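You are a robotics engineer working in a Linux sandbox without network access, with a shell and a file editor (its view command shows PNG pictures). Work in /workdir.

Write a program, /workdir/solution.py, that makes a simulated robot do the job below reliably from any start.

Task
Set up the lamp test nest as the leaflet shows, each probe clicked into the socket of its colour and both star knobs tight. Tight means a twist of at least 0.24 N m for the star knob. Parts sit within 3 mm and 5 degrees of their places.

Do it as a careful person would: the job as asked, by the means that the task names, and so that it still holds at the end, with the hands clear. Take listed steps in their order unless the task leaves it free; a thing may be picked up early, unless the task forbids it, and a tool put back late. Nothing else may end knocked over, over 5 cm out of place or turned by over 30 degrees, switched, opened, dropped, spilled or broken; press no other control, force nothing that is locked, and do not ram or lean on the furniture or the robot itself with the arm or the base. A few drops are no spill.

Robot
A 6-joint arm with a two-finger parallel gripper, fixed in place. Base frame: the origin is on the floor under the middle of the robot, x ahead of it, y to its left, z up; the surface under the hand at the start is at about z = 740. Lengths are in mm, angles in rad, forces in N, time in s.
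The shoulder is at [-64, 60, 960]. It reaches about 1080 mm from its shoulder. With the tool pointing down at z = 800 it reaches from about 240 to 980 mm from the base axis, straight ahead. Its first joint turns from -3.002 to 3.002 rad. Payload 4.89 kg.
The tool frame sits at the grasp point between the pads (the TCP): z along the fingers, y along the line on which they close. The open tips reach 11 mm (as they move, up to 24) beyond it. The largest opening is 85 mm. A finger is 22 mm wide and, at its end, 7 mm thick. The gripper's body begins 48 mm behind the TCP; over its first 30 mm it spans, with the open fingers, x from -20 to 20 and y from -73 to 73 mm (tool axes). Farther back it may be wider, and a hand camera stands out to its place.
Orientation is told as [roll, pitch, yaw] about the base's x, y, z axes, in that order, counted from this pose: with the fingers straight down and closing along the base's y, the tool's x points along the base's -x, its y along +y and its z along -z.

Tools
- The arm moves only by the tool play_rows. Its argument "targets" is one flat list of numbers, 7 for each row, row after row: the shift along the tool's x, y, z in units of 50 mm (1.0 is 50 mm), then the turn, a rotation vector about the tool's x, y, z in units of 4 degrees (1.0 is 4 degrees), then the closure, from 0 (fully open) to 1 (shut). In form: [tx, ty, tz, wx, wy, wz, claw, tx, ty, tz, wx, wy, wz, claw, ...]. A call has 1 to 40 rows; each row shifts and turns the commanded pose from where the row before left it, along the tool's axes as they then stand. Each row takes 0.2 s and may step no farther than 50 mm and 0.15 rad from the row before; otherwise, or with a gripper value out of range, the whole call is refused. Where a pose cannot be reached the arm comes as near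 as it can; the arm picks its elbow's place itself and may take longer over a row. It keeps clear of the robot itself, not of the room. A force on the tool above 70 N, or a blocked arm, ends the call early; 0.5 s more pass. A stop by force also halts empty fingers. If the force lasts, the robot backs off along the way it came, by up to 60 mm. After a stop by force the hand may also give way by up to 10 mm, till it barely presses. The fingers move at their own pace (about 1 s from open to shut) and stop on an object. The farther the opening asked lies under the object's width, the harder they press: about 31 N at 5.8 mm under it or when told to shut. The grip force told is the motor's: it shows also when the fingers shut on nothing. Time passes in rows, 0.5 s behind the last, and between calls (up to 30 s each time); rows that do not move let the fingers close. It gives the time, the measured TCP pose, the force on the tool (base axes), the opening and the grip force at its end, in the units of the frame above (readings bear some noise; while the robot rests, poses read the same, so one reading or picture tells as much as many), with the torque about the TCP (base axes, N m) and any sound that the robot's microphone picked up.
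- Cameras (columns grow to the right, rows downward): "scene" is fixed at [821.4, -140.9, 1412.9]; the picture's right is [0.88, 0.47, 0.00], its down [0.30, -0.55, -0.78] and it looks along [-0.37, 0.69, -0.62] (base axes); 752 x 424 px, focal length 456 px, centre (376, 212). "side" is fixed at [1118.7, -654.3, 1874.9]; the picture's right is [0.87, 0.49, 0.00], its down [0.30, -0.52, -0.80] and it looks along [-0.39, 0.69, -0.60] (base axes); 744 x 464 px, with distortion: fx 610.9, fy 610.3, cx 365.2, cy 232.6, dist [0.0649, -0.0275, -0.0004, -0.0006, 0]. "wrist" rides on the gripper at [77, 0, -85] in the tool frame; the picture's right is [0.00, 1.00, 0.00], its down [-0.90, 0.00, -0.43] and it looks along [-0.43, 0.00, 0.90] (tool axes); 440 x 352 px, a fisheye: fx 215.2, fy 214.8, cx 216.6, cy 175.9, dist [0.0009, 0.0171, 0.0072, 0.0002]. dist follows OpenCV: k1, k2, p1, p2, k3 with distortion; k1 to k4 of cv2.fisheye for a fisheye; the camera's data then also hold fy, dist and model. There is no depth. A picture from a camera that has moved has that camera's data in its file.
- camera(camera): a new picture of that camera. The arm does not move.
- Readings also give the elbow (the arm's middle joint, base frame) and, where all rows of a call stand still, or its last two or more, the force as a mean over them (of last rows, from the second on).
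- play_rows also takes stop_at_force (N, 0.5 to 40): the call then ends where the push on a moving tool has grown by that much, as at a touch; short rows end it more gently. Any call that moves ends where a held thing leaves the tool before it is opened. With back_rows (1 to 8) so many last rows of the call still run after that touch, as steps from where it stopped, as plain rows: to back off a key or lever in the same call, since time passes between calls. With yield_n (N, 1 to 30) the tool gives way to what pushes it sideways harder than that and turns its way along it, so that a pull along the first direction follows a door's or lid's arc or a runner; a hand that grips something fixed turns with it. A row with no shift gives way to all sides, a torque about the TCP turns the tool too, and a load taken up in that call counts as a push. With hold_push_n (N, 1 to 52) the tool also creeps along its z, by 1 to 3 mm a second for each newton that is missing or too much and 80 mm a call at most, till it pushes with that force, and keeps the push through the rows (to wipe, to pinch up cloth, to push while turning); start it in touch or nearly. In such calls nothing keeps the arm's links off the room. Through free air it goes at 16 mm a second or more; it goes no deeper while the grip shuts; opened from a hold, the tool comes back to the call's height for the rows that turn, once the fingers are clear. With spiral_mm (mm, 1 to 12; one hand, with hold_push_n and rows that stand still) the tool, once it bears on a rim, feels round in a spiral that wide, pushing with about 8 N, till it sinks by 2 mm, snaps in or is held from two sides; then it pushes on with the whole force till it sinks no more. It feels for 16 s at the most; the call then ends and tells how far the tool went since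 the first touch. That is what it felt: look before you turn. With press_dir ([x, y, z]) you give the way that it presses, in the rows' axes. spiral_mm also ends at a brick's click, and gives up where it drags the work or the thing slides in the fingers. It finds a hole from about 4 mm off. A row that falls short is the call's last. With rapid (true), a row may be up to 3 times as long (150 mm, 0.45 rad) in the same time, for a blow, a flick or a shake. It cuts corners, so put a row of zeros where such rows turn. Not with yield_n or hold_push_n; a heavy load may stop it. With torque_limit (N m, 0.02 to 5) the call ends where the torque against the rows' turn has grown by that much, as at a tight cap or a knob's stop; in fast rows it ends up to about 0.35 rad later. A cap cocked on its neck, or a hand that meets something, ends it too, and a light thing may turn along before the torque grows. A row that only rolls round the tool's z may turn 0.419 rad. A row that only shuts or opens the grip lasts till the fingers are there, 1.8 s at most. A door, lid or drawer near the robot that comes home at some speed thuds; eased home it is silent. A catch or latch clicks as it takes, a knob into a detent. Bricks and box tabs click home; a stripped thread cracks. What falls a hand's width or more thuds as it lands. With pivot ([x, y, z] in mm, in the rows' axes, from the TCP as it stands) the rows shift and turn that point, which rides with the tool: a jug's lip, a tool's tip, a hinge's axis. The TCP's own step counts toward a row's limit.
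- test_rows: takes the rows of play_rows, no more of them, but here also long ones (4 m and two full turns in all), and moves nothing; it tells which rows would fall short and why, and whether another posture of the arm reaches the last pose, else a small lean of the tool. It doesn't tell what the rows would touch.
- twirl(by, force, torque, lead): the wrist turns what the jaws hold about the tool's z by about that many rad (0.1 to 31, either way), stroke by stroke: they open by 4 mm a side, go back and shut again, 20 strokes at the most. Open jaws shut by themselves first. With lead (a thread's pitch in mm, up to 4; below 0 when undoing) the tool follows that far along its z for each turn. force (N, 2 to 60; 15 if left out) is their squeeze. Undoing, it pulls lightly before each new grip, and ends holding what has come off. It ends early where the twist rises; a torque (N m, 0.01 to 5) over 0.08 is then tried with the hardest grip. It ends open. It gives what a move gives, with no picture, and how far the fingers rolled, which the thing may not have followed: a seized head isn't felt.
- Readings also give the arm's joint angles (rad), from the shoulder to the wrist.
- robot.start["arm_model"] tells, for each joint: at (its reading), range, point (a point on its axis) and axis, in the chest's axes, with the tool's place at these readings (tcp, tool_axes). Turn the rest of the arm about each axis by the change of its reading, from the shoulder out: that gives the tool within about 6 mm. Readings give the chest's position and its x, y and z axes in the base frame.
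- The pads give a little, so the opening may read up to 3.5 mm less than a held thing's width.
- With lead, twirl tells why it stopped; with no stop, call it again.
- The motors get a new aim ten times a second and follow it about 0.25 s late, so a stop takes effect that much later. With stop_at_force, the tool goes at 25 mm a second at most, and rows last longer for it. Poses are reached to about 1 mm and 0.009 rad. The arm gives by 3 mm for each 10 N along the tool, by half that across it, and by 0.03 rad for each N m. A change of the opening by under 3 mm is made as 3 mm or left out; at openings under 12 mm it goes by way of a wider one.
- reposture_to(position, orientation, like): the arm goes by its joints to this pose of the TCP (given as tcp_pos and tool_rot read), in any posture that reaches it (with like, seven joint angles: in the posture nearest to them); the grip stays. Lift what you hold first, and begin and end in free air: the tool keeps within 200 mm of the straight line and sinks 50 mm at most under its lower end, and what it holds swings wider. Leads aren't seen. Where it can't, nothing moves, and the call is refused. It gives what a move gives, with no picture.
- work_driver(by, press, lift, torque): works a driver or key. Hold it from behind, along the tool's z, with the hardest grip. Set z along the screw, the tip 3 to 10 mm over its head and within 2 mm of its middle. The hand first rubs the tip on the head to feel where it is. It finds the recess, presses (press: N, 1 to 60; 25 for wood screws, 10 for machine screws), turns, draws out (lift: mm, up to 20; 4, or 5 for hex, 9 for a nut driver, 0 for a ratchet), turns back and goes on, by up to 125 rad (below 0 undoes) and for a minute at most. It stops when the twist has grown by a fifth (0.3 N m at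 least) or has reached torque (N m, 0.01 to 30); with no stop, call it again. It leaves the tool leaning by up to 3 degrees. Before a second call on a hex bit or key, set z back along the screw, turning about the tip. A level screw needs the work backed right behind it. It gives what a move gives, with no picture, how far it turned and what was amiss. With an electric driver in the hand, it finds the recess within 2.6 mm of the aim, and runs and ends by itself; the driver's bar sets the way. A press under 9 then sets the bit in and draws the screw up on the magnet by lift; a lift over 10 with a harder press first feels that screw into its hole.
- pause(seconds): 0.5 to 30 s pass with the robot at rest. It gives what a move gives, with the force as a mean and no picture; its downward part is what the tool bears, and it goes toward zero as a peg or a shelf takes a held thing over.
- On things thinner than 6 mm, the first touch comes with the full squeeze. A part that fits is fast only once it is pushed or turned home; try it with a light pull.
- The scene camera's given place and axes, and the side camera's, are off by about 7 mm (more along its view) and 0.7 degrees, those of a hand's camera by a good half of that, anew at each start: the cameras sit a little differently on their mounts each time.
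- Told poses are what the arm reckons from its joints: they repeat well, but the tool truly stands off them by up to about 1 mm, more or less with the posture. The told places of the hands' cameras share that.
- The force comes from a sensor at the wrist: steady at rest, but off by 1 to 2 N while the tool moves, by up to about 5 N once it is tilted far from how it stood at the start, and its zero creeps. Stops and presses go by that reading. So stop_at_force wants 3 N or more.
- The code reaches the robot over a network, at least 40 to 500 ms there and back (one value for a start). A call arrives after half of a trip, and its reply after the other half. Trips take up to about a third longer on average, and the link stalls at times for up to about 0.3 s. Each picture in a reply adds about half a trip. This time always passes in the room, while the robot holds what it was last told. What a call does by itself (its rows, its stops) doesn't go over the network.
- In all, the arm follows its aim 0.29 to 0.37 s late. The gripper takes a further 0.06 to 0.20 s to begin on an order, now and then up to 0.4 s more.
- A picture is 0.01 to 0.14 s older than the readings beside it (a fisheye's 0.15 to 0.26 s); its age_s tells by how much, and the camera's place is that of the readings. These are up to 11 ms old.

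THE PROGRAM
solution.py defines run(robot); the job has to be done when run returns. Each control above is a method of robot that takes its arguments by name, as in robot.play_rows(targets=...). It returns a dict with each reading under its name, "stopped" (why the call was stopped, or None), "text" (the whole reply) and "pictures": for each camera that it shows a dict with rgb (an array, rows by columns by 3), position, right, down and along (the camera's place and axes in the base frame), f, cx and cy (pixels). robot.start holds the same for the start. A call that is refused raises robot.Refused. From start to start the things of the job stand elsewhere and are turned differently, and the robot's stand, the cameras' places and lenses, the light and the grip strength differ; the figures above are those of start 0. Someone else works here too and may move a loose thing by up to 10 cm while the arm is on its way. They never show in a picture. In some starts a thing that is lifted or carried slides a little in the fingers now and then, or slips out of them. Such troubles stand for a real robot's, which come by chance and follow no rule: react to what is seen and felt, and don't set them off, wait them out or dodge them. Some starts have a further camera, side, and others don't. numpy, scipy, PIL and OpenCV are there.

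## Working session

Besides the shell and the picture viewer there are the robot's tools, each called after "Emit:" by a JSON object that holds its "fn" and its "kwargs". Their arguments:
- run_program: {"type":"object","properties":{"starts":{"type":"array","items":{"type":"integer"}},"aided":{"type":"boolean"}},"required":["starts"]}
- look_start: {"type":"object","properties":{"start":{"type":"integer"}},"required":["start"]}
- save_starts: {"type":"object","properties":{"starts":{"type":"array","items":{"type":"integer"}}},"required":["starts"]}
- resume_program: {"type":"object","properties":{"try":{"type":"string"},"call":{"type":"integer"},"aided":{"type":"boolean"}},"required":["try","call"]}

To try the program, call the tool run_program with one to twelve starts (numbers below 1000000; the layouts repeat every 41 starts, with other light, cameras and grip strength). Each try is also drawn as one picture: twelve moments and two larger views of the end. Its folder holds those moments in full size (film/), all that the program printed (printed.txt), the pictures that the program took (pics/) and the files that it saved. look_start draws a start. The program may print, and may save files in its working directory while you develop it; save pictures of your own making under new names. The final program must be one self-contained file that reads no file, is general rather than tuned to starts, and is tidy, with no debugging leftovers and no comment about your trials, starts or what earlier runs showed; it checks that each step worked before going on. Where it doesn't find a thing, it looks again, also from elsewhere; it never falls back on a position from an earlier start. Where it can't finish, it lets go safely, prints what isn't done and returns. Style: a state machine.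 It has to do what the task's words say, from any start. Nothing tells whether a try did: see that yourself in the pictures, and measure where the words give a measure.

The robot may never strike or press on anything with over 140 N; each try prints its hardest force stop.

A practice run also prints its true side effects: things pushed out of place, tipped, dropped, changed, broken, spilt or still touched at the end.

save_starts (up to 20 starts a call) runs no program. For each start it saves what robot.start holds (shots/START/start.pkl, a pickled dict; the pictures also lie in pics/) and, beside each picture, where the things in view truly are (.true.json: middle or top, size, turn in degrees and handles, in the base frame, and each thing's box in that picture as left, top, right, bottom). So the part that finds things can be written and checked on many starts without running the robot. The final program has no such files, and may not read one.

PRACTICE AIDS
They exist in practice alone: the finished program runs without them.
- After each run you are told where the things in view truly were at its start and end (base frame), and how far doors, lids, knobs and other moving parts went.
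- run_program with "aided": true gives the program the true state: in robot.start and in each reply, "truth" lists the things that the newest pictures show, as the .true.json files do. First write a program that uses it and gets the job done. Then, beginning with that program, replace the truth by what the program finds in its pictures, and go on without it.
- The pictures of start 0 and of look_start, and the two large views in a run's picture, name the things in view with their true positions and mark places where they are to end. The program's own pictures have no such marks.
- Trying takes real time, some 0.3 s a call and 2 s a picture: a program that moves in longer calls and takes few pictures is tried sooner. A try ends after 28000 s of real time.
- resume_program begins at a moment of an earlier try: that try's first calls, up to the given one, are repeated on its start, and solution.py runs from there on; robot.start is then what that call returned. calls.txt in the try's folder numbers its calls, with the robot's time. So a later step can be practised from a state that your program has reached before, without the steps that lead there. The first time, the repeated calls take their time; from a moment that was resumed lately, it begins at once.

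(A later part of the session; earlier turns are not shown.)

```bash
cd /workdir && cat src/60_job.py
```

```text
# ---------------------------------------------------------------- the job

OVERVIEWS = [(-300, -110), (-290, 120), (0, 110), (290, 110), (310, -110), (0, -130)]
CLOSER_VIEWS = [(u, v * side) for side, u in zip((1, -1, 1, -1, 1), range(-440, 441, 220)) for v in (-230, -40, 150)]
PLATE_VIEWS = [(230, 0, 0), (210, 0, 20), (230, -90, 0), (240, 0, -22), (230, 90, 0), (250, 90, -20)]
BEFORE_PICK = (3, 3, 0.2, 0.003, 0.003, 0.08)
HELD_SIDE_ON = (0.3, 0.4, 2.5, 0.01, 0.05, 0.02)
HELD_END_ON = (1.5, 0.4, 0.2, 0.01, 0.02, 0.02)
STRADDLE = 8.0
PROBE_PUSHES = (14, 18, 22, 26, 30, 35, 41, 47, 52)
KNOB_TORQUE = 0.36
KNOB_LEAD = 1.25
MOST_TRIES = 16
MOST_ASIDES = 4
MOST_SEARCHES = 4
MOST_SETBACKS = 60


def squared(hold, grip):
    """The part's pose in the tool's frame once the pads have centred it and turned it square."""
    across = hold.R @ grip.across
    R = spin(swing(across, Y * np.sign(across[1]))) @ hold.R
    return Pose(hold(grip.centre) * [1, 0, 1] - R @ grip.centre, R)


class Job:
    """The state machine: each state does one step, checks it and returns the next state."""

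    def __init__(self, robot):
        self.robot, self.arm, self.bench = robot, Arm(robot), Bench()
        self.planner = Planner(self.arm.kin, self.bench)
        self.mount = self.arm.pose.inv() @ View(robot.start["pictures"]["wrist"]).pose
        self.checked = set()
        self.tries, self.asides = collections.Counter(), collections.Counter()
        self.searches = self.setbacks = 0
        self.seat = self.part = self.grasp = self.put = self.hold = self.onward = None

    def run(self):
        state = self.find_plate
        while state:
            DEBUG("state", state.__name__, self)
            try:
                state = state()
            except Exception as trouble:
                DEBUG("trouble", trouble)
                print(f"Setback in {state.__name__}: {trouble}")
                self.setbacks += 1
                state = None if state == self.finish else self.recover if self.setbacks < MOST_SETBACKS else self.finish
        undone = [seat for seat in self.bench.seats() if seat not in self.checked]
        for seat in undone:
            print(f"Not done: the {seat.kind.name} at {seat.pose.p[0]:+.0f} mm along the plate")
        if not undone:
            print("The nest is set up.")

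    # -- moving and looking

    def look(self):
        reply = self.robot.camera(camera="wrist")
        DEBUG("picture", reply, self)
        return View(reply["pictures"]["wrist"], self.arm.pose, self.arm.opening, self.mount)

    def go(self, goal):
        load = self.hold(self.part.kind.skin) if self.hold else None
        self.arm.move(*self.planner.route(self.arm.aim, self.arm.q, goal, self.arm.opening, load))

    def rise(self):
        self.arm.move(self.planner.overhead(self.arm.aim))

    def yaw(self):
        return self.arm.kin.split(self.arm.aim)[1]

    def plate_yaw(self):
        return bearing(self.bench.plate.pose.R[:, 1])

    def look_at(self, target, distance, yaw, sideways=(0,)):
        views = []
        for pose in self.planner.vantage(self.mount, target, distance, yaw, sideways):
            if views:
                self.arm.move(pose)
            else:
                self.go(pose)
            views.append(self.look())
        return views

    def look_over(self, places, distance, turn):
        targets = self.bench.plate.pose([[u, v, -PLATE_THICK] for u, v in places])
        return [view for target in targets for view in self.look_at(target, distance, self.plate_yaw() + turn)]

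    # -- the part in the hand

    def gripping(self):
        return max(self.grasp.grip.width - 4, 2) < self.arm.opening < self.grasp.grip.width + 3

    def sight_hold(self):
        """Measures how the part sits in the fingers now; gives the plate's pose as seen from here."""
        arm, bench = self.arm, self.bench
        if not self.gripping():
            raise Setback(f"the {self.part.kind.name} has left the fingers")
        views, held = [self.look()], Thing(self.part.kind, arm.pose @ self.hold)
        end_on = held.kind.turned and abs(unit(held.pose.p - views[0].pose.p)[2]) > 0.93
        held = fit(held, views, bench.things(), HELD_END_ON if end_on else HELD_SIDE_ON, 5, level_axes(arm.pose.R))
        DEBUG("fit", "hand", held, arm.pose @ self.hold, views, bench.things())
        self.hold = arm.pose.inv() @ held.pose
        return fit(bench.plate, views, [held, *bench.things(bench.plate)], ARM_ERROR, 3).pose

    def short_of_home(self):
        short = self.bench.home(self.seat).local(self.arm.pose(self.hold.p))[2]
        DEBUG("short", short)
        return short

    def let_go(self):
        self.part.pose = self.arm.pose @ self.hold
        self.bench.loose.append(self.part)
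        self.hold = None
        self.arm.set_opening(self.put.opening)
        self.arm.move(self.arm.aim.shifted(Z * 20), stride=7)
        self.rise()

    # -- states: getting to know the bench

    def find_plate(self):
        """Finds the plate in the fixed cameras' pictures, else by looking round with the wrist's."""
        self.arm.set_opening(FULL_OPENING)
        self.rise()
        fixed = [View(picture) for name, picture in self.robot.start["pictures"].items() if name != "wrist"]
        pose = None if self.setbacks else spot_plate(fixed, self.bench.level)
        for yaw in np.radians([45, 15, 75, -15, -45]):
            if pose is None:
                target = self.arm.kin.foot * [1, 1, 0] + heading(yaw) * 650 + Z * self.bench.level
                pose = spot_plate(self.look_at(target, 450, yaw), self.bench.level)
        if pose is None:
            raise Setback("the plate was not found")
        self.bench.plate = Thing(plate_kind(COLOURS), pose)
        return self.survey

    def survey(self):
        """Measures the plate, the wrist camera's mount, the leaflet and the loose things."""
        bench = self.bench
        overviews = self.look_over(OVERVIEWS, 410, 0.4 * self.setbacks)
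        bench.leaflet = spot_leaflet(overviews, bench.plate, bench.level)
        if not bench.leaflet:
            raise Setback("the leaflet was not found")
        views = []
        for distance, turn, lean in PLATE_VIEWS:
            pose = self.planner.gaze(self.mount, bench.plate.pose.p, distance, self.plate_yaw() + math.radians(turn), lean)
            if self.planner.sees_from(pose, self.mount, bench.plate.pose.p):
                self.go(pose)
                views.append(self.look())
        plate, mount = calibrate(views + overviews, bench.plate, self.mount)
        colours = socket_colours(views, plate.pose)
        plate = Thing(plate_kind(colours), plate.pose)
        DEBUG("plate", agreement(plate, views, [])[0], len(views), colours)
        if agreement(plate, views, [])[0] < 0.7:
            raise Setback("the plate's outline does not fit")
        self.mount, bench.steps = mount, leaflet_steps(colours)
        bench.plate, bench.level = plate, plate.pose.p[2] - PLATE_THICK
        bench.leaflet = spot_leaflet(overviews, plate, bench.level) or bench.leaflet
        bench.update(views + overviews, plate.pose.p, 750)
        bench.map_room(views + overviews)
        return self.choose

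    def search(self):
        """Looks the bench over again for a missing part, each time from other places."""
        self.searches += 1
        if self.searches > MOST_SEARCHES:
            print(f"No {self.seat.kind.name} was found.")
            return self.finish
        if self.searches == 1:
            views = self.look_over(OVERVIEWS, 330, 0.0)
        else:
            views = self.look_over(CLOSER_VIEWS, 240, (0.9, -0.9, 0.0)[self.searches % 3])
        self.bench.update(views, self.bench.plate.pose.p, 750)
        return self.choose

    # -- states: one part after the other

    def choose(self):
        """The next seat of the leaflet's present step and a part for it; what lies on the plate goes first."""
        bench = self.bench
        step = next((step for step in bench.steps if not self.checked.issuperset(step)), None)
        if step is None:
            return self.finish
        empty = [seat for seat in step if seat not in bench.seated]
        if not empty:
            return self.check

        def rank(pair):
            seat, part = pair
            on_plate = bench.plate.distance(part.pose.p[None] * [1, 1, 0] + Z * (bench.level + 8), 1) < 0
            way = span(part.pose.p, bench.home(seat).p)
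            return (self.tries[part], not on_plate, not bench.stands_in(part, seat), self.tries[seat] // 2,
                    empty.index(seat) + way / 400)

        pairs = [(seat, part) for seat in empty for part in bench.loose if part.kind is seat.kind]
        if not pairs:
            self.seat = empty[0]
            return self.search
        self.seat, self.part = min(pairs, key=rank)
        self.searches = 0
        return self.inspect

    def inspect(self):
        """Measures the part and its neighbours from close by."""
        if self.tries[self.seat] > MOST_TRIES:
            return self.finish
        centre = self.part.pose.p
        views = self.look_at(centre, 190, self.yaw() + 0.8 * self.tries[self.seat], (-45, 45))
        if not views:
            raise Setback(f"the {self.part.kind.name} can't be looked at")
        self.bench.update(views, centre, 150)
        if self.part not in self.bench.loose or span(self.part.pose.p, centre) > 30:
            print(f"The {self.part.kind.name} is not where it was.")
            self.tries[self.seat] += 0.5
            return self.choose
        return self.plan

    def plan(self):
        """Takes the part straight to its seat; one that lies cramped or askew is first laid on a free spot."""
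        part, tries = self.part, self.tries[self.seat]
        if part.kind in PROBES.values() and self.bench.stands_in(part, self.seat) and tries % 3 < 2:
            return self.push_in
        rests = part.kind.rests[:1] if part.kind is KNOB else part.kind.rests
        askew = min(abs(rest.R[2, 2] - part.pose.R[2, 2]) for rest in rests) > 0.06
        for least in (0.8, -1.5):
            direct = self.planner.to_seat(part, self.seat, least)
            cost = direct[0].cost + 3 * askew if direct else math.inf
            aside = self.planner.aside(part, least) if cost > 3.2 else None
            if aside and (not direct or aside[0].cost < cost - 1 and self.asides[part] < MOST_ASIDES):
                (self.grasp, self.put), self.onward = aside, self.lay_aside
                return self.pick
            if direct:
                (self.grasp, self.put), self.onward = direct, self.bring
                return self.pick
        self.tries[part] += 1
        raise Setback(f"there is no way to take the {part.kind.name}")

    def pick(self):
        """Sees from just above that the part is still there, and grips it."""
        arm, bench, part, grasp = self.arm, self.bench, self.part, self.grasp
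        arm.set_opening(grasp.opening)
        self.go(grasp.pose.shifted(Z * max(bench.level + 58 - lowest_pad(grasp.pose, grasp.grip.width), 35)))
        views, others = [self.look()], bench.things(part)
        seen = fit(Thing(part.kind, grasp.part), views, others, BEFORE_PICK, 5)
        DEBUG("fit", "pick", seen, grasp.part, views, others)
        if agreement(seen, views, others)[0] < 0.28 or span(seen.pose.p, grasp.part.p) > 5:
            raise Setback(f"the {part.kind.name} is no longer where it was")
        goal = seen.pose @ grasp.part.inv() @ grasp.pose
        arm.move(goal.at_height(arm.aim.p[2]))
        if arm.feel(goal, 5):
            if arm.pose.p[2] - goal.p[2] > 3:
                raise Setback("the fingers met something on their way down")
            arm.follow([arm.aim.shifted(Z)])
        arm.set_opening(0)
        if not self.gripping():
            raise Setback(f"the fingers closed to {arm.opening} mm, not on the {part.kind.name}")
        self.hold = squared(arm.pose.inv() @ seen.pose, grasp.grip)
        bench.loose.remove(part)
        if self.onward == self.bring and part.kind not in PROBES.values() and bench.stands_in(part, self.seat) \
                and self.tries[self.seat] % 3 < 2:
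            return self.drive_home
        return self.onward

    def lay_aside(self):
        """Sets the part down on a free spot, to be taken up better."""
        goal = self.put.part @ self.hold.inv()
        self.go(goal.shifted(Z * 25))
        if not self.gripping():
            raise Setback(f"the {self.part.kind.name} has left the fingers")
        self.arm.feel(goal.shifted(-Z * 3), 4, 3)
        self.let_go()
        self.asides[self.part] += 1
        self.tries[self.seat] += 0.5
        return self.inspect

    def bring(self):
        """Holds the part over its seat, sets it right by sight and lowers it in."""
        arm, seat = self.arm, self.seat
        self.go((self.put.part @ self.hold.inv()).shifted(Z * (seat.lead_in + 10)))
        low, high = seat.caught
        for spiral in (3, 5):
            plate = self.sight_hold()
            goal = plate @ self.bench.plate.pose.inv() @ self.put.part @ self.hold.inv()
            arm.heard = ""
            arm.move(goal.shifted(Z * (seat.lead_in + 7)))
            arm.feel(goal.shifted(-Z * 2), 5, 2)
            self.sight_hold()
            if self.short_of_home() > high:
                arm.press(-Z, 10, spiral_mm=spiral)
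                self.sight_hold()
            if low <= self.short_of_home() <= high or arm.clicked():
                return self.drive_home
            print(f"The {seat.kind.name} has not found its seat.")
            arm.move(arm.aim.shifted(Z * (seat.lead_in + 10 - self.short_of_home())), stride=7)
        raise Setback(f"the {seat.kind.name} won't go in")

    def drive_home(self):
        """Presses the part down in its seat and lets go of it."""
        arm, kind = self.arm, self.seat.kind
        if kind is KNOB:
            return self.tighten
        arm.press(-Z, 12)
        for force in (24, 36):
            if kind in (POST, JAW) and self.short_of_home() > 1.5:
                arm.press(-Z, force, yield_n=2)
        arm.press(-Z, 3, 0.6)
        DEBUG("pressed", round(self.short_of_home(), 1))
        self.let_go()
        return self.note_seated if kind in (POST, JAW) or arm.clicked() else self.push_in

    def push_in(self):
        """Presses a probe straight down on its shoulders till it clicks, a fingertip on each side of its tip."""
        arm, home = self.arm, self.bench.home(self.seat)
        goal = Pose(home([0, 0, 15 + tip_reach(STRADDLE)]), hand(self.plate_yaw()))
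        arm.set_opening(STRADDLE)
        self.go(goal.shifted(Z * 20))
        arm.heard = ""
        if not arm.feel(goal.shifted(-Z * 4), 4, 2):
            raise Setback(f"the {self.part.kind.name} does not stand in its socket")
        DEBUG("touch", round(arm.pose.p[2] - goal.p[2], 1))
        for force in PROBE_PUSHES:
            if not arm.clicked():
                arm.press(-Z, force, yield_n=1)
        arm.press(-Z, 3, 0.6)
        short = arm.pose.p[2] - goal.p[2]
        DEBUG("touch", round(short, 1))
        arm.set_opening(STRADDLE + 8)
        arm.move(arm.aim.shifted(Z * 20), stride=7)
        self.rise()
        if not arm.clicked() and short > 1.5:
            raise Setback(f"the {self.part.kind.name} does not click")
        return self.note_seated

    def tighten(self):
        """Screws the star knob down till the twist is well over what counts as tight."""
        tight = any(self.arm.twirl(25.0, KNOB_TORQUE, KNOB_LEAD) for _ in range(3))
        DEBUG("twirled", round(self.short_of_home(), 1))
        self.put = self.put._replace(opening=max(self.arm.opening, self.grasp.grip.width + 5))
        self.let_go()
        if not tight:
            raise Setback("the star knob does not tighten")
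        return self.note_seated

    def note_seated(self):
        self.part.pose = self.bench.home(self.seat)
        self.bench.loose.remove(self.part)
        self.bench.seated[self.seat] = self.part
        return self.choose

    def check(self):
        """Measures the parts put in so far, from up to three sides; one that is not right counts as loose again."""
        bench = self.bench
        clamped = any(seat.kind is KNOB for seat in bench.seated)
        doubtful, views = [seat for seat in bench.seated if not (seat.kind is JAW and clamped)], []
        for turn in (0.0, 0.9, -0.9):
            if doubtful:
                views += self.look_at(bench.plate.pose.p, 200, self.plate_yaw() + turn, (-80, 0, 80))
                doubtful = [seat for seat in doubtful
                            if not views or not bench.sits_right(seat, views, 4 if seat in self.checked else 2.6)]
        if not views:
            raise Setback("the plate can't be looked at")
        for seat in doubtful:
            print(f"The {seat.kind.name} does not sit right.")
            self.tries[seat] += 1
            bench.loose.append(bench.seated.pop(seat))
        self.checked = set(bench.seated)
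        return self.choose

    # -- states: trouble and the end

    def recover(self):
        """Lays aside what is still held, else frees the hand and looks for what was lost."""
        if not self.bench.chart:
            return self.find_plate if self.setbacks < 4 else self.finish
        self.tries[self.seat] += 1
        if self.hold:
            self.arm.follow([self.arm.aim] * 4)
        if self.hold and self.gripping():
            self.rise()
            kind, spots, others = self.part.kind, self.planner.free_spots(None)[:3], self.bench.things()
            held = self.grasp._replace(pose=self.arm.pose, part=self.arm.pose @ self.hold)
            puts = (self.planner.put_aside(held, kind, rest, spots, others) for rest in resting_order(kind))
            self.put = next(filter(None, puts), None)
            return self.lay_aside if self.put and self.tries[self.seat] < MOST_TRIES + 3 else self.finish
        lost, self.hold = self.hold, None
        if self.arm.closure == 1:
            self.arm.set_opening(max(self.grasp.opening, self.arm.opening + 5))
        self.rise()
        if lost:
            below = self.arm.pose.at_height(self.bench.level).p
            self.bench.update(self.look_at(below, 260, self.yaw(), (-60, 60)), below, 260)
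        return self.choose

    def finish(self):
        """Sets down anything still held, and takes the hand clear."""
        if self.hold and self.gripping():
            self.arm.feel(self.arm.aim.at_height(self.bench.level + 10), 4)
            self.arm.set_opening(self.grasp.opening)
        self.hold = None
        self.rise()
        self.arm.move(self.arm.aim.shifted(Z * 60))
        return None


def run(robot):
    Job(robot).run()
```

```bash
cd /workdir && cat src/00_head.py src/10_geom.py src/15_shapes.py src/16_parts.py src/20_arm.py
```

```text
"""Sets up the lamp test nest: probes, rest posts, jaws and star knobs, in the leaflet's order."""

import collections
import functools
import itertools
import math

import cv2
import numpy as np
from scipy.optimize import linear_sum_assignment
from scipy.spatial import ConvexHull
from scipy.spatial.transform import Rotation

FULL_OPENING = 85.0
BENCH_HEIGHT = 740.0
ARM_ERROR = (0.4, 0.4, 0.4, 0.0015, 0.0015, 0.0015)
# ---------------------------------------------------------------- geometry

X, Y, Z = UPRIGHT = np.eye(3)
FINGERS_DOWN = np.diag([-1.0, 1.0, -1.0])


def first(items):
    return items[0]


def unit(v):
    return v / max(np.linalg.norm(v), 1e-12)


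def spin(rotvec):
    return cv2.Rodrigues(np.asarray(rotvec, float))[0]


def rotvec_of(R):
    return Rotation.from_matrix(R).as_rotvec()


def heading(angle):
    return np.array([math.cos(angle), math.sin(angle), 0.0])


def bearing(v):
    return math.atan2(v[1], v[0])


def wrap(angle):
    return (angle + math.pi) % (2 * math.pi) - math.pi


def swing(a, b):
    """The smallest rotation vector that takes direction a to direction b."""
    axis = np.cross(a, b)
    return unit(axis) * math.atan2(np.linalg.norm(axis), a @ b)


def span(a, b):
    """Distance on the bench's plane."""
    return math.hypot(a[0] - b[0], a[1] - b[1])


def hand(yaw, lean=0.0):
    """Tool axes with the camera behind the heading yaw; a positive lean swings the fingers ahead."""
    return spin(Z * yaw) @ spin(-Y * lean) @ FINGERS_DOWN


def level_axes(R):
    """Upright axes whose y is the line on which the fingers close."""
    x = unit(np.cross(R[:, 1], Z))
    return np.array([x, np.cross(Z, x), Z]).T


def lean_of(R):
    """How far the fingers point from straight down, in degrees."""
    return math.degrees(math.acos(np.clip(-R[2, 2], -1, 1)))


class Pose:
    def __init__(self, p, R=None):
        self.p = np.array(p, float)
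        self.R = np.eye(3) if R is None else np.array(R, float)

    def __matmul__(self, other):
        return Pose(self.p + self.R @ other.p, self.R @ other.R)

    def __call__(self, points):
        return np.asarray(points, float) @ self.R.T + self.p

    def inv(self):
        return Pose(-self.R.T @ self.p, self.R.T)

    def local(self, points):
        return (np.asarray(points, float) - self.p) @ self.R

    def shifted(self, by):
        return Pose(self.p + by, self.R)

    def at_height(self, z):
        return Pose([self.p[0], self.p[1], z], self.R)

    def nudged(self, step):
        """Shifted by step[:3] and turned about its own origin by step[3:]."""
        return Pose(self.p + step[:3], spin(step[3:]) @ self.R)
# ---------------------------------------------------------------- shapes

class Solid:
    """The convex hull of some corners."""

    def __init__(self, corners, paint=""):
        self.corners, self.paint = np.array(corners, float), paint
        planes = np.unique(ConvexHull(self.corners).equations.round(6), axis=0)
        self.normals, self.offsets = planes[:, :3], planes[:, 3]

    def distance(self, points):
        return (points @ self.normals.T + self.offsets).max(1)

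    def entry(self, eye, rays):
        """How far along each ray the solid begins; infinite for a ray that misses it."""
        slope = self.normals @ rays.T + 1e-12
        reach = -(self.normals @ eye + self.offsets)[:, None] / slope
        near, far = np.where(slope < 0, reach, 0).max(0), np.where(slope > 0, reach, np.inf).min(0)
        return np.where(near < far, near, np.inf)

    def skin(self, spacing):
        """Points spread over the surface, corners and edges included."""
        points = []
        for a, b, c in self.corners[ConvexHull(self.corners).simplices]:
            n = math.ceil(max(np.linalg.norm(b - a), np.linalg.norm(c - a), np.linalg.norm(c - b)) / spacing * 2)
            i, j = np.triu_indices(n + 1)
            points.append(a + np.outer(i, b - a) / n + np.outer(j - i, c - a) / n)
        points = np.vstack(points)
        points = points[np.argsort(-np.linalg.norm(points - self.corners.mean(0), axis=1))]
        return points[np.unique(np.floor(points / spacing), axis=0, return_index=True)[1]]


def box(x, y, z, paint=""):
    return Solid([[a, b, c] for a in x for b in y for c in z], paint)


def rod(radius, z, paint="", at=(0.0, 0.0)):
    """A cylinder along z."""
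    return Solid([heading(k * math.pi / 12) * radius + [*at, end] for k in range(24) for end in z], paint)


class Kind:
    """A sort of thing and the ways it can rest; a shiny one shows other paints when lying or inverted."""

    def __init__(self, name, solids, rests=(UPRIGHT,), lying=None, inverted=None, turned=False, count=1):
        self.name, self.solids, self.turned, self.count = name, solids, turned, count
        self.looks = {1: solids, 0: lying or solids, -1: inverted or solids}
        self.corners = np.vstack([solid.corners for solid in solids])
        self.radius = np.linalg.norm(self.corners, axis=1).max()
        self.rests = [self.rest(R) for R in rests]
        self.paints = sorted({solid.paint for look in self.looks.values() for solid in look} - {""})

    def rest(self, R):
        """Its pose on the level z = 0 when turned so."""
        return Pose(-Z * (self.corners @ R[2]).min(), R)

    def skin(self):
        return np.vstack([solid.skin(4.0) for solid in self.solids])


class Thing:
    def __init__(self, kind, pose):
        self.kind, self.pose = kind, pose

    @property
    def solids(self):
        return self.kind.looks[int(self.pose.R[2, 2] / 0.85)]

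    def on_side(self):
        """Whether it shows the look that it has when lying."""
        return self.solids is self.kind.looks[0]

    def distance(self, points, within):
        """The least distance of the points from the thing, told exactly only up to within."""
        points = self.pose.local(points)
        for solid in self.kind.solids:
            low, high = solid.corners.min(0) - max(within, 0), solid.corners.max(0) + max(within, 0)
            near = points[((points > low) & (points < high)).all(1)]
            if len(near):
                within = min(within, solid.distance(near).min())
        return within


Sight = collections.namedtuple("Sight", "depth owner piece paint")


def cast(eye, rays, things):
    """What each ray meets first: its distance, the thing's and the solid's number (else -1) and the paint."""
    depth, paint = np.full(len(rays), np.inf), np.full(len(rays), "", "U6")
    owner, piece = np.full(len(rays), -1), np.full(len(rays), -1)
    for number, thing in enumerate(things):
        off = thing.pose.p - eye
        near = np.flatnonzero(off @ off - np.maximum(rays @ off, 0) ** 2 < thing.kind.radius ** 2)
        if len(near):
            local_eye, local_rays = thing.pose.local(eye), rays[near] @ thing.pose.R
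            for index, solid in enumerate(thing.solids):
                reach = solid.entry(local_eye, local_rays)
                nearer = reach < depth[near]
                hit = near[nearer]
                depth[hit], owner[hit], piece[hit], paint[hit] = reach[nearer], number, index, solid.paint
    return Sight(depth, owner, piece, paint)


def tip_reach(opening):
    """How far the fingertips stand beyond the TCP; they swing on links 57.5 mm long."""
    return math.sqrt(57.5 ** 2 - (opening / 2 - 5.5) ** 2) - 32.9


@functools.lru_cache(maxsize=None)
def fingers(opening):
    """The pads, the fingers' backs and their links, in the tool's frame."""
    gap, tip = opening / 2, tip_reach(opening)
    elbow = 56 + opening / 5
    sections = [
        (11, [(gap, tip), (gap + 7.5, tip), (gap, tip - 39), (gap + 7.5, tip - 39)]),
        (8, [(gap + 7, tip - 10), (gap + 14, tip - 14), (gap + 15, tip - 40), (gap + 7, tip - 40)]),
        (15, [(gap + 1, tip - 38), (gap + 14, tip - 36), (gap + 31, tip - 46), (gap + 31, tip - 56), (gap + 1, tip - 50)]),
        (20, [(gap + 1, tip - 40), (gap + 13, tip - 40), (gap + 31, tip - 50), (elbow, -64), (elbow, -92), (7, -80)])]
    return Kind("fingers", [Solid([[x, side * y, z] for x in (-half, half) for y, z in outline], "black")
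                            for half, outline in sections for side in (-1, 1)])


WRIST = [box((-30, 30), (-44, 44), (-100, -62)), rod(42, (-200, -82)), box((-52, -30), (-18, 18), (-122, -78)),
         box((30, 85), (-16, 16), (-128, -100)), box((62, 102), (-17, 17), (-120, -76))]
# ---------------------------------------------------------------- the kit

PLATE_THICK = 16.0
COLOURS = ("blue", "yellow", "green")
SOCKETS = ((-34.0, 28.0), (0.0, 28.0), (34.0, 28.0))
BUSHES = ((-52.0, -24.0), (52.0, -24.0))
DOWELS = ((-112.0, 0.0), (112.0, 0.0))
STUDS = ((-140.0, 0.0), (140.0, 0.0))


def plate_kind(colours):
    """Its frame lies in the middle of its top, y toward the sockets."""
    return Kind("plate", [box((-171.7, 171.7), (-61.45, 61.45), (-0.2, 0), "white"),
                          box((-171.5, 171.5), (-61.25, 61.25), (-PLATE_THICK, -0.2))]
                + [rod(7.8, (0, 15), colour, at) for colour, at in zip(colours, SOCKETS)]
                + [rod(10, (0, 15), at=at) for at in BUSHES]
                + [rod(2.5, (0, 11), at=at) for at in DOWELS] + [rod(3.5, (0, 24), at=at) for at in STUDS])


def rack_kind(name, half, radius, sleeves):
    return Kind(name, [box((-20, 20), (-half, half), (0, 10), "black")]
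                + [rod(radius, (10, 25), "black", (0, y)) for y in sleeves])


def tipped(degrees, about=Y):
    return spin(about * math.radians(degrees))


LEAFLET = Kind("leaflet", [Solid([[x, y, z] for x in (-210, 210) for y, z in ((0, 0), (135, 265), (135.5, 265))], "white"),
                           Solid([[x, y, z] for x in (-209, 209) for y, z in ((1, 0), (136, 264), (193, 0))])])
RACKS = [rack_kind("probe rack", 70, 6.5, (-48, 0, 48)), rack_kind("post rack", 50, 9, (-28, 28))]
PROBES = {colour: Kind(colour + " probe", [rod(7, (-7, 15), colour), rod(2.5, (-21, -7), "gold"), rod(2, (15, 21), "gold")],
                       [tipped(90), UPRIGHT], turned=True) for colour in COLOURS}
POST = Kind("rest post", [rod(10, (15, 19), "red"), rod(10, (-5, 15)), rod(5, (-19, -5))],
            [UPRIGHT, tipped(90), tipped(180)], turned=True, count=2,
            lying=[rod(10, (14.3, 19), "red"), rod(7.5, (-5, 15), "white"), rod(3.7, (-18.5, -5), "white"),
                   rod(10, (14.2, 14.3)), rod(7.6, (-5.1, -5)), rod(3.8, (-18.6, -18.5))],
            inverted=[rod(10, (-5.1, -5), "white"), rod(5, (-19.1, -19), "white"), rod(5, (-19, -5)),
                      rod(9.9, (-5, 15)), rod(9.9, (15, 19), "red")])
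JAW = Kind("nest jaw", [box((-40, 40), (-22, 22), (-25, -13), "orange")]
           + [Solid([[x, side * y, z] for x, y in ((24, 0), (24, 22), (40, 22), (34.5, 0)) for z in (-13, 25)], "orange")
              for side in (-1, 1)],
           [UPRIGHT, tipped(90), tipped(90, X), tipped(-90, X), tipped(-149.3)], count=2)
KNOB = Kind("star knob", [rod(15.7, (11.3, 11.5), "grey"), rod(3.4, (11.5, 11.55), "hole"),
                          rod(16.5, (-1.7, 10.5)), rod(8, (-11.5, -1.7))],
            [UPRIGHT, tipped(52), tipped(90), tipped(180)], turned=True, count=2,
            lying=[rod(16.2, (-1.7, 11.5), "black"), rod(6.5, (-11.5, -1.7), "white"), rod(3.4, (11.5, 11.55), "hole")],
            inverted=[rod(15.7, (-2.7, -2.5), "grey"), rod(8.8, (-11.5, -11.4), "white"), rod(4, (-11.55, -11.5), "hole"),
                      rod(16.5, (-2.5, 11.5)), rod(8, (-11.4, -2.7))])
LOOSE_KINDS = [*RACKS, JAW, KNOB, POST, *PROBES.values()]

# across: the line on which the fingers close; bite: how far the fingertips pass the centre;
# contacts: where the pads can touch, a point to the millimetre, halfway between them;
# seats: whether the part can be put into its seat by this grip.
Grip = collections.namedtuple("Grip", "across width centre bite contacts cost seats")


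def line(start, end):
    return np.linspace(start, end, round(np.linalg.norm(np.subtract(end, start))) + 1)


GRIPS = {
    **dict.fromkeys(PROBES.values(), [
        Grip(Y, 14, (0, 0, 4), 12, line((0, 0, -7), (0, 0, 15)), 0, True),
        Grip(Y, 5, (0, 0, -16), 6, line((0, 0, -21), (0, 0, -8)), 1.8, False),
        Grip(Z, 42, (0, 0, 0), 6, np.zeros((10, 3)), 2.5, False)]),
    POST: [Grip(Y, 20, (0, 0, 7), 9, line((0, 0, -5), (0, 0, 19)), 0, True),
           Grip(Y, 10, (0, 0, -14), 8, line((0, 0, -19), (0, 0, -6)), 1.8, False),
           Grip(Z, 38, (0, 0, 0), 8, np.zeros((10, 3)), 2.5, False)],
    JAW: [Grip(Y, 44, (24, 0, -8), 13, np.vstack([line((14, 0, -19), (29, 0, -19)), line((29, 0, -19), (29, 0, 5))]), 0, True),
          Grip(Y, 44, (32, 0, 12), 12, line((32, 0, 0), (32, 0, 25)), 0.6, True),
          Grip(X, 14.5, (31, 0, 12), 12, line((31, 0, 0), (31, 0, 25)), 1.2, True)],
    KNOB: [Grip(Y, 33.5, (0, 0, 4), 6, np.repeat(line((0, 0, -3), (0, 0, 11)), 2, axis=0), 0, True)],
}

# pose: where the part ends, in the plate's frame; lead_in: how far above that it first meets the plate's fittings;
# caught: between which heights above it the part stands once it has found its way; lean: the most the hand may lean.
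Seat = collections.namedtuple("Seat", "kind pose lead_in caught lean")


def leaflet_steps(colours):
    """The seats to fill, step by step."""
    probes = [Seat(PROBES[colour], Pose([*at, 22]), 14, (2, 8), 50) for colour, at in zip(colours, SOCKETS)]
    return [[probes[1], probes[0], probes[2]],
            [Seat(POST, Pose([*at, 20]), 14, (-4, 6), 50) for at in BUSHES],
            [Seat(JAW, Pose([-120, 0, 25]), 24, (-5, 5), 36), Seat(JAW, Pose([120, 0, 25], tipped(180, Z)), 24, (-5, 5), 36)],
            [Seat(KNOB, Pose([*at, 23.5]), 12, (3.5, 10), 3) for at in STUDS]]
# ---------------------------------------------------------------- the arm

class Setback(Exception):
    """A step did not work out; the state machine decides how to go on."""


class Kinematics:
    """The arm's chain, from robot.start["arm_model"]."""

    def __init__(self, start):
        model = start["arm_model"]
        chest = Pose(start["chest position"], np.array(start["chest axes"]).T)
        self.live = [i for i, (low, high) in enumerate(model["range"]) if high > low]
        self.at = np.array(model["at"])[self.live]
        self.range = np.array(model["range"])[self.live]
        self.points = chest(np.array(model["point"])[self.live])
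        self.axes = np.array([unit(chest.R @ model["axis"][i]) for i in self.live])
        self.tool = chest @ Pose(model["tcp"], Rotation.from_matrix(np.array(model["tool_axes"]).T).as_matrix())
        self.foot = self.points[0]
        self.wrist = (self.tool.p - self.points[4]) @ self.tool.R[:, 2]
        self.offset = (self.tool.p - self.wrist * self.tool.R[:, 2] - self.foot) @ self.axes[1]
        self.start_ahead, self.start_yaw = self.ahead(self.tool), self.split(self.tool)[1]

    def forward(self, q):
        """The tool's pose, and each joint's point and axis."""
        R, p, points, axes = np.eye(3), np.zeros(3), [], []
        for point, axis, turn in zip(self.points, self.axes, q - self.at):
            points.append(p + R @ point)
            axes.append(R @ axis)
            R = R @ spin(axis * turn)
            p = points[-1] - R @ point
        return Pose(p, R) @ self.tool, np.array(points), np.array(axes)

    def solve(self, pose, q=None):
        """Joint angles that reach the pose with room to spare, near q or the start's posture; else None."""
        if q is None:
            q = self.at.copy()
            q[0] += self.ahead(pose) - self.start_ahead
            q[5] += self.ahead(pose) - self.start_ahead - self.split(pose)[1] + self.start_yaw
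        for _ in range(16):
            tool, points, axes = self.forward(q)
            error = np.r_[pose.p - tool.p, 300 * cv2.Rodrigues(pose.R @ tool.R.T)[0].ravel()]
            if np.linalg.norm(error) < 0.5:
                within = (q > self.range[:, 0] + 0.06).all() and (q < self.range[:, 1] - 0.06).all()
                return q if within and q[2] > 0.35 and math.sin(q[4]) > 0.3 else None
            J = np.vstack([np.cross(axes, tool.p - points).T, 300 * axes.T])
            step = np.linalg.solve(J.T @ J + 30 * np.eye(6), J.T @ error)
            q = q + step * min(1.0, 0.4 / np.abs(step).max())
        return None

    def links(self, q):
        """Points along the middle of the forearm and the wrist."""
        tool, points, _ = self.forward(q)
        joints = [points[2], points[3], points[4], tool.p - self.wrist * tool.R[:, 2]]
        return np.vstack([np.linspace(a, b, 8) for a, b in zip(joints, joints[1:])])

    def ahead(self, pose):
        """The bearing of the arm's plane."""
        out = pose.p - self.wrist * pose.R[:, 2] - self.foot
        return bearing(out) - math.asin(np.clip(self.offset / math.hypot(*out[:2]), -1, 1))

    def split(self, pose):
        """The tool's lean (a rotation vector) and its yaw, counted so that the wrist stays in its range."""
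        lean, ahead = swing(-Z, pose.R[:, 2]), self.ahead(pose)
        return lean, ahead + wrap(bearing(-(spin(-lean) @ pose.R)[:, 0]) - ahead)

    def between(self, a, b, stride, turn):
        """Poses along the straight way from a to b."""
        (lean_a, yaw_a), (lean_b, yaw_b) = self.split(a), self.split(b)
        angle = abs(yaw_b - yaw_a) + np.linalg.norm(lean_b - lean_a)
        count = max(1, math.ceil(np.linalg.norm(b.p - a.p) / stride), math.ceil(angle / turn))
        return [Pose(a.p + t * (b.p - a.p), spin(lean_a + t * (lean_b - lean_a)) @ hand(yaw_a + t * (yaw_b - yaw_a)))
                for t in np.arange(1, count + 1) / count]


def closure_for(width):
    return float(np.clip(1 - width / FULL_OPENING, 0, 1))


class Arm:
    """Moves in the base frame, on top of the robot's rows."""

    def __init__(self, robot):
        self.robot = robot
        self.kin = Kinematics(robot.start)
        self.heard = ""
        self.read(robot.start)
        self.aim, self.settled = self.pose, 1
        self.closure = closure_for(self.opening)

    def read(self, reply):
        self.reply = reply
        self.pose = Pose(reply["tcp_pos"], Rotation.from_euler("xyz", reply["tool_rot"]).as_matrix() @ FINGERS_DOWN)
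        self.q = np.array(reply["joint angles"])[self.kin.live]
        self.opening = reply["opening"]
        self.stopped = reply["stopped"] or ""
        self.heard += " " + str(reply.get("heard", ""))
        DEBUG("reply", reply)

    def call(self, control, **options):
        """Runs a control that chooses its own way; the aim is then where the tool stands."""
        self.read(getattr(self.robot, control)(**options))
        self.aim, self.settled = self.pose, 1

    def rows(self, poses):
        rows, last = [], self.aim
        for pose in poses:
            step = last.inv() @ pose
            rows += [*(step.p / 50), *(rotvec_of(step.R) / math.radians(4)), self.closure]
            last = pose
        return [float(value) for value in rows]

    def follow(self, poses, **guard):
        """Plays the poses; false if the robot stopped on the way."""
        for begin in range(0, len(poses), 40):
            batch, start = poses[begin:begin + 40], self.aim
            self.read(self.robot.play_rows(targets=self.rows(batch), **guard))
            end = batch[-1]
            miss = end.inv() @ self.pose
            if self.stopped or np.linalg.norm(miss.p) > 3:
                way = unit(end.p - start.p)
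                on_line = Pose(start.p + way * ((self.pose.p - start.p) @ way), start.R)
                straight = np.linalg.norm(on_line.p - self.pose.p) < 2.5 and np.allclose(start.R, end.R, atol=1e-3)
                self.aim, self.settled = (on_line, self.settled) if straight else (self.pose, 1)
                if self.stopped:
                    return False
            elif np.linalg.norm(end.p - start.p) > 8 and not guard:
                self.settled += 1
                self.aim = end @ Pose(miss.p / self.settled, spin(rotvec_of(miss.R) / self.settled))
            else:
                self.aim = end
        return True

    def move(self, *stations, stride=36.0, turn=0.12):
        """A free move through the stations, eased at its end."""
        poses, last = [], self.aim
        for station in stations:
            poses += self.kin.between(last, station, stride, turn)
            last = station
        before = poses[-2] if len(poses) > 1 else self.aim
        poses[-1:] = self.kin.between(before, last, stride / 2, turn / 2) + [last]
        if not self.follow(poses):
            raise Setback("the arm was stopped on its way: " + self.stopped)

    def feel(self, goal, force, stride=5.0):
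        """A guarded straight move; true if the tool touched something before the goal."""
        return not self.follow(self.kin.between(self.aim, goal, stride, 0.05), stop_at_force=force)

    def press(self, way, force, seconds=1.0, **options):
        """Pushes along a direction of the base frame with a steady force."""
        still = self.rows([self.aim] * math.ceil(seconds / 0.2))
        self.call("play_rows", targets=still, hold_push_n=force, press_dir=[float(v) for v in way @ self.aim.R], **options)

    def set_opening(self, width):
        self.closure = closure_for(width)
        self.follow([self.aim])

    def clicked(self):
        return "snap" in self.heard or "click" in self.heard

    def twirl(self, by, torque, lead):
        """Screws on what the fingers hold; true once the twist has risen to the torque. The fingers end open."""
        self.call("twirl", by=by, torque=torque, lead=lead)
        self.closure = closure_for(self.opening)
        return "rose to the torque" in self.stopped
```

```bash
cd /workdir && cat src/30_view.py src/35_fit.py src/40_plate.py
```

```text
# ---------------------------------------------------------------- pictures

def hue(low, high, saturation):
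    return lambda h, s, v: ((h - low) % 360 < high - low) & (s > saturation) & (s * v > 7)


PAINTS = {
    "mat": hue(158, 196, 0.2),
    "vivid": hue(0, 360, 0.2),
    "blue": hue(203, 250, 0.27),
    "green": hue(95, 156, 0.24),
    "yellow": hue(37, 85, 0.33),
    "gold": hue(25, 115, 0.15),
    "orange": hue(15, 38, 0.45),
    "red": hue(-20, 13, 0.4),
    "white": lambda h, s, v: (s < 0.2) & (v > 70),
    "grey": lambda h, s, v: (s < 0.2) & (v > 30) & (v < 130),
    "hole": lambda h, s, v: v < 0.8 * cv2.blur(v, (19, 19)),
    "black": lambda h, s, v: ((s < 0.22) & (v < 115)) | (v < np.clip(0.75 * cv2.blur(v, (51, 51)), 32, 56)),
}
LOOKALIKES = {"grey": ["black"], "black": ["grey"], "yellow": ["gold"], "gold": ["yellow"]}
MAT_COLOUR = np.array([58.0, 100.0, 98.0], np.float32)


def alike(paints, paint):
    """Which of the paints could be taken for that one."""
    return np.isin(paints, LOOKALIKES.get(paint, []) + [paint])


def balanced(rgb):
    """Takes out exposure and colour cast, by the bench's green mat."""
    red, green, blue = rgb[::3, ::3].reshape(-1, 3).T
    mat = (green > 1.3 * red) & (green > 30) & (np.abs(blue - 0.96 * green) < 0.2 * green)
    if mat.sum() < 300:
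        return rgb
    return rgb * (MAT_COLOUR / np.median([red[mat], green[mat], blue[mat]], axis=1)).astype(np.float32)


def sample(image, pixels, method=cv2.INTER_LINEAR):
    """An image's values at a grid of pixels."""
    return cv2.remap(image, np.asarray(pixels, np.float32), None, method)


class View:
    """A picture with its camera's model; one from the wrist also knows where the fingers are."""

    def __init__(self, picture, tool=None, opening=None, mount=None):
        axes = np.array([picture["right"], picture["down"], picture["along"]]).T
        self.pose = tool @ mount if mount else Pose(picture["position"], Rotation.from_matrix(axes).as_matrix())
        self.focal = np.array([picture["f"], picture.get("fy", picture["f"])])
        self.centre = np.array([picture["cx"], picture["cy"]])
        self.fisheye = picture.get("model") == "fisheye"
        self.dist = np.array(picture.get("dist", [0.0] * 5), float)
        self.tool, self.hand = tool, [Thing(fingers(round(opening)), tool)] if tool else []
        self.rgb = cv2.GaussianBlur(balanced(np.asarray(picture["rgb"], np.float32)), (0, 0), 0.7)
        self.hsv = cv2.split(cv2.cvtColor(self.rgb, cv2.COLOR_RGB2HSV))
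        self.masks = {}
        rows, columns = np.indices(self.rgb.shape[:2])
        field = (rows > 1) & (columns > 1) & (rows < rows.max() - 1) & (columns < columns.max() - 1)
        if self.fisheye:
            field &= np.hypot(columns - self.centre[0], rows - self.centre[1]) < 1.02 * self.focal[0]
            field &= rows < self.centre[1] + 0.58 * self.focal[1]
        self.field = field.astype(np.float32)

    def shows(self, paint):
        """Ones at the pixels of that paint."""
        if paint not in self.masks:
            self.masks[paint] = PAINTS[paint](*self.hsv) * self.field
        return self.masks[paint]

    def project(self, points, pose=None):
        q = (pose or self.pose).local(np.reshape(points, (-1, 3)))
        off = np.hypot(q[:, 0], q[:, 1]) + 1e-9
        angle, k = np.arctan2(off, q[:, 2]), self.dist
        if self.fisheye:
            a = np.minimum(angle, 1.5) ** 2
            radius = angle * (1 + a * (k[0] + a * (k[1] + a * (k[2] + a * k[3]))))
        else:
            radius = np.tan(np.minimum(angle, 1.3))
            a = np.minimum(radius, 1.0) ** 2
            radius = radius * (1 + a * (k[0] + a * k[1]))
        return q[:, :2] * (radius / off)[:, None] * self.focal + self.centre

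    def rays(self, pixels):
        pixels = np.array(pixels, float).reshape(-1, 1, 2)
        K = np.array([[self.focal[0], 0, self.centre[0]], [0, self.focal[1], self.centre[1]], [0, 0, 1]])
        flat = (cv2.fisheye if self.fisheye else cv2).undistortPoints(pixels, K, self.dist).reshape(-1, 2)
        rays = np.c_[flat, np.ones(len(flat))] @ self.pose.R.T
        return rays / np.linalg.norm(rays, axis=1)[:, None]

    def on_level(self, pixels, z):
        rays = self.rays(pixels)
        return self.pose.p + rays * (z - self.pose.p[2]) / np.minimum(rays[:, 2:], -1e-6)

    def scale(self, point):
        """Pixels to the millimetre at a point."""
        return self.focal[0] / np.linalg.norm(point - self.pose.p)

    def rim(self, corners):
        """Which corners, in order and back to the first, bound a convex solid as the camera sees it."""
        rays = corners - self.pose.p
        q = rays @ spin(swing(Z, unit((rays / np.linalg.norm(rays, axis=1)[:, None]).mean(0))))
        flat = q[:, :2] / np.maximum(q[:, 2:], 1e-3)
        order = cv2.convexHull(flat.astype(np.float32), returnPoints=False).ravel()
        return np.r_[order, order[0]]

    def silhouette(self, things, grow, paints=None):
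        """The pixels that the things cover, or their solids of some paints."""
        mask = np.zeros(self.field.shape, np.uint8)
        t = np.arange(6)[:, None] / 6
        for thing in things:
            for solid in thing.solids:
                if paints is None or solid.paint in paints:
                    corners = thing.pose(solid.corners)
                    ring = corners[self.rim(corners)][:, None]
                    outline = self.project(ring[:-1] * (1 - t) + ring[1:] * t)
                    cv2.fillPoly(mask, [np.round(outline * 16).astype(np.int32)], 1, shift=4)
        return cv2.dilate(mask, np.ones((2 * grow + 1,) * 2, np.uint8)) > 0


class Chart:
    """A top-down map of a level, put together from pictures."""

    def __init__(self, frame, u, v, cell):
        self.frame, self.cell, self.corner = frame, cell, np.array([u[0], v[0]], float)
        grid = np.stack(np.meshgrid(np.arange(*u, cell), np.arange(*v, cell)), -1)
        self.shape = grid.shape[:2]
        self.points = frame(np.c_[grid.reshape(-1, 2), np.zeros(grid.size // 2)])

    def cells(self, points):
        """The rows and columns that points lie over."""
        cells = np.round((self.frame.local(points)[:, :2] - self.corner) / self.cell).astype(int)
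        return tuple(cells[:, ::-1].clip(0, np.array(self.shape) - 1).T)

    def shares(self, views, z, paints, hidden=()):
        """For each paint the share of the views that show it at each cell, and the weight of those views."""
        points = np.c_[self.points[:, :2], np.full(len(self.points), z)]
        total, sums = np.zeros(self.shape), np.zeros((len(paints),) + self.shape)
        for view in views:
            pixels = view.project(points).reshape(self.shape + (2,))
            reach = np.linalg.norm(points - view.pose.p, axis=1).reshape(self.shape)
            weight = sample(view.field * ~view.silhouette([*view.hand, *hidden], 4), pixels)
            weight *= (view.focal[0] / reach * (view.pose.p[2] - z) / reach) ** 3
            total += weight
            sums += [weight * sample(view.shows(paint), pixels) for paint in paints]
        return sums / (total + 1e-6), total

    def match(self, layers, z):
        """Slides and turns a pattern, given as layers of (map, points, weight); gives the best score and its pose."""
        half, found = int(max(np.linalg.norm(points, axis=1).max() for _, points, _ in layers) / self.cell) + 2, []
        for yaw in np.radians(np.arange(0, 360, 5)):
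            score = 0
            for layer, points, weight in layers:
                kernel = np.zeros((2 * half + 1,) * 2, np.float32)
                cells = np.round(points @ spin(Z * yaw)[:2, :2].T / self.cell).astype(int) + half
                np.add.at(kernel, (cells[:, 1], cells[:, 0]), weight / len(points))
                score = score + cv2.filter2D(layer.astype(np.float32), -1, kernel, borderType=cv2.BORDER_CONSTANT)
            found.append((score.max(), Pose([*self.points[score.argmax(), :2], z], self.frame.R @ spin(Z * yaw))))
        return max(found, key=first)


def patch(u, v, step=2.0):
    """Points that fill a rectangle."""
    return np.stack(np.meshgrid(np.arange(u[0], u[1] + 0.1, step), np.arange(v[0], v[1] + 0.1, step)), -1).reshape(-1, 2)


def border(half_u, half_v, gap, width):
    """Points in a band round a rectangle."""
    points = patch((-half_u - gap - width, half_u + gap + width), (-half_v - gap - width, half_v + gap + width))
    return points[(np.abs(points) > [half_u + gap, half_v + gap]).any(1)]
# ---------------------------------------------------------------- fitting outlines

class Trace:
    """The points of a thing's outline that a view should show, and the edges found within reach pixels of them."""

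    def __init__(self, view, thing, others, reach):
        self.view = view
        points, pixels, normals, pieces = self.outline(thing)
        paints = np.array([solid.paint for solid in thing.solids])[pieces]
        inner, outer = pixels - 0.8 * normals, pixels + 2 * normals
        due = (sample(view.field, np.stack([inner, outer])) > 0.9).all(0)
        n = len(due)
        sight = cast(view.pose.p, view.rays(np.vstack([inner, outer]).clip(0, view.field.shape[::-1])), [thing, *others, *view.hand])
        due &= (sight.owner[:n] == 0) & (sight.piece[:n] == pieces)
        found, offsets = np.zeros(n, bool), np.zeros(n)
        for paint in set(paints):
            due &= (paints != paint) | ~alike(sight.paint[n:], paint)
            these = due & (paints == paint)
            if these.any():
                found[these], offsets[these] = self.edges(pixels[these], normals[these], paint, reach)
        self.whole, self.due = n, due.sum()
        self.points, self.normals, self.offsets = points[found], normals[found], offsets[found]
        self.pixels = pixels[found] + self.offsets[:, None] * self.normals

    def outline(self, thing):
        """Points on the painted solids' rims, with their pixels, outward normals and solids."""
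        points, pieces = [], []
        for piece, solid in enumerate(thing.solids):
            if solid.paint:
                ring = solid.corners[self.view.rim(thing.pose(solid.corners))]
                way = np.r_[0, np.cumsum(np.linalg.norm(np.diff(ring, axis=0), axis=1))]
                count = int(np.clip(way[-1] * self.view.scale(thing.pose.p) / 2, 8, 240))
                at = (np.arange(count) + 0.5) / count * way[-1] + np.array([[0.0], [-0.3], [0.3]])
                points.append(np.stack([np.interp(at, way, axis) for axis in ring.T], -1))
                pieces += [piece] * count
        points = np.hstack(points)
        pixels, before, after = self.view.project(thing.pose(points)).reshape(3, -1, 2)
        normals = (after - before)[:, ::-1] * [1, -1]
        return points[0], pixels, normals / (np.linalg.norm(normals, axis=1)[:, None] + 1e-9), np.array(pieces)

    def edges(self, pixels, normals, paint, reach):
        """Along each normal, the strongest step that has the paint on its inner side only."""
        steps = np.arange(-round(2 * reach) - 6, round(2 * reach) + 7) / 2
        grid = pixels[:, None] + steps[:, None] * normals[:, None]
        slope = np.linalg.norm(np.gradient(sample(self.view.rgb, grid, cv2.INTER_CUBIC), axis=1), axis=2)
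        painted, field = sample(self.view.shows(paint), grid), sample(self.view.field, grid)
        k = np.arange(6, len(steps) - 6)
        inside = np.maximum(painted[:, k - 2], painted[:, k - 4])
        outside = np.minimum(painted[:, k + 4], painted[:, k + 6])
        peak = (slope[:, k] >= slope[:, k - 1]) & (slope[:, k] > slope[:, k + 1]) & (field[:, k + 6] > 0.9)
        merit = peak * (inside > 0.5) * (outside < 0.5) * slope[:, k] * np.exp(-(steps[k] / reach) ** 2)
        row, best = np.arange(len(grid)), k[merit.argmax(1)]
        before, top, after = (slope[row, best + d] for d in (-1, 0, 1))
        return merit.max(1) > 0.7, steps[best] + 0.25 * (before - after) / (before - 2 * top + after - 1e-6)

    def misses(self, pose, camera=None):
        return ((self.view.project(pose(self.points), camera) - self.pixels) * self.normals).sum(1)


def adjust(misses, x, spread, tolerance):
    """Robust least squares on misses(x), in pixels; each unknown is expected within its spread of zero."""
    for _ in range(3):
        r = misses(x)
        J = np.array([misses(x + step) - r for step in np.diag(spread * 1e-3)]) * 1e3
        weighted = J / (1 + (r / tolerance) ** 2)
        x = x - spread * np.linalg.solve(weighted @ J.T + np.eye(len(x)), weighted @ r + x / spread)
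    return x


def fit(thing, views, others, spread, reach, axes=UPRIGHT):
    """The thing moved onto its edges, which lie within reach mm; spread tells how free it is along and about axes."""
    def moved(x):
        return thing.pose.nudged(np.r_[axes @ x[:3], axes @ x[3:]])

    x = np.zeros(6)
    for share in (1.0, 0.6, 0.35, 0.2, 0.1):
        ranges = [float(np.clip(share * reach * view.scale(thing.pose.p), 2, 25)) for view in views]
        traces = [Trace(view, Thing(thing.kind, moved(x)), others, span_px) for view, span_px in zip(views, ranges)]
        x = adjust(lambda x: np.concatenate([trace.misses(moved(x)) for trace in traces]), x,
                   np.array(spread, float), 0.3 * max(ranges))
    return Thing(thing.kind, moved(x))


def agreement(thing, views, others):
    """The share of the thing's visible outline that the views bear out, and the share that is visible."""
    traces = [Trace(view, thing, others, 2) for view in views]
    due = sum(trace.due for trace in traces)
    borne = sum(np.exp(-(trace.offsets / 1.5) ** 2).sum() for trace in traces)
    return borne / max(due, 1), due / sum(trace.whole for trace in traces)
# ---------------------------------------------------------------- finding the plate and the leaflet

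def spot_plate(views, level):
    """The plate's rough pose: a white oblong on the mat with a row of coloured sockets."""
    chart = Chart(Pose(np.zeros(3)), (-500, 1200), (-1100, 1200), 5.0)
    for view in views:
        (white, mat), _ = chart.shares([view], level + PLATE_THICK, ["white", "mat"])
        colours, _ = chart.shares([view], level + PLATE_THICK + 10, COLOURS)
        layers = [(white, patch((-165, 165), (-55, 55), 5), 0.4), (mat, border(172, 62, 8, 16), 0.4),
                  (cv2.dilate(colours.max(0), np.ones((3, 3))), np.array(SOCKETS), 0.2)]
        score, pose = chart.match(layers, level + PLATE_THICK)
        if score > 0.78:
            return pose
    return None


def spot_leaflet(views, plate, level):
    """The leaflet, by the long white foot of its face."""
    chart = Chart(plate.pose, (-750, 750), (-550, 550), 5.0)
    (white, mat), _ = chart.shares(views, level, ["white", "mat"], [plate])
    ends = np.vstack([patch((-245, -220), (-10, 15), 5), patch((220, 245), (-10, 15), 5)])
    score, pose = chart.match([(white, patch((-200, 200), (6, 21), 5), 0.45), (mat, patch((-205, 205), (-21, -6), 5), 0.35),
                               (mat, ends, 0.2)], level)
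    return fit(Thing(LEAFLET, pose), views, [plate], (20, 20, 1, 0.003, 0.003, 0.1), 25) if score > 0.7 else None


def socket_colours(views, plate):
    """Which colour each socket has."""
    tops = plate([[u + du, v + dv, 15] for u, v in SOCKETS for du, dv in ((5, 0), (-5, 0), (0, 5), (0, -5))])
    votes = [sum(sample(view.shows(colour), view.project(tops).reshape(3, 4, 2)).sum(1) for view in views) for colour in COLOURS]
    return [COLOURS[i] for i in linear_sum_assignment(np.transpose(votes), maximize=True)[1]]


def calibrate(views, plate, mount):
    """Finds the plate and the wrist camera's mount together; the arm may stand a little off in each view."""
    spread = np.r_[30, 30, 5, 0.002, 0.002, 0.1, 3, 3, 3, 0.01, 0.01, 0.01, np.tile(ARM_ERROR, len(views))]

    def cameras(x):
        return [(view.tool @ mount.nudged(x[6:12])).nudged(error) for view, error in zip(views, x[12:].reshape(-1, 6))]

    def misses(x):
        return np.concatenate([trace.misses(plate.pose.nudged(x[:6]), camera) for trace, camera in zip(traces, cameras(x))])

    x = np.zeros(len(spread))
    for reach in (25, 14, 8, 4, 2, 2):
        for view, camera in zip(views, cameras(x)):
            view.pose = camera
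        traces = [Trace(view, Thing(plate.kind, plate.pose.nudged(x[:6])), [], reach) for view in views]
        x = adjust(misses, x, spread, 0.3 * reach)
    return Thing(plate.kind, plate.pose.nudged(x[:6])), mount.nudged(x[6:12])
```

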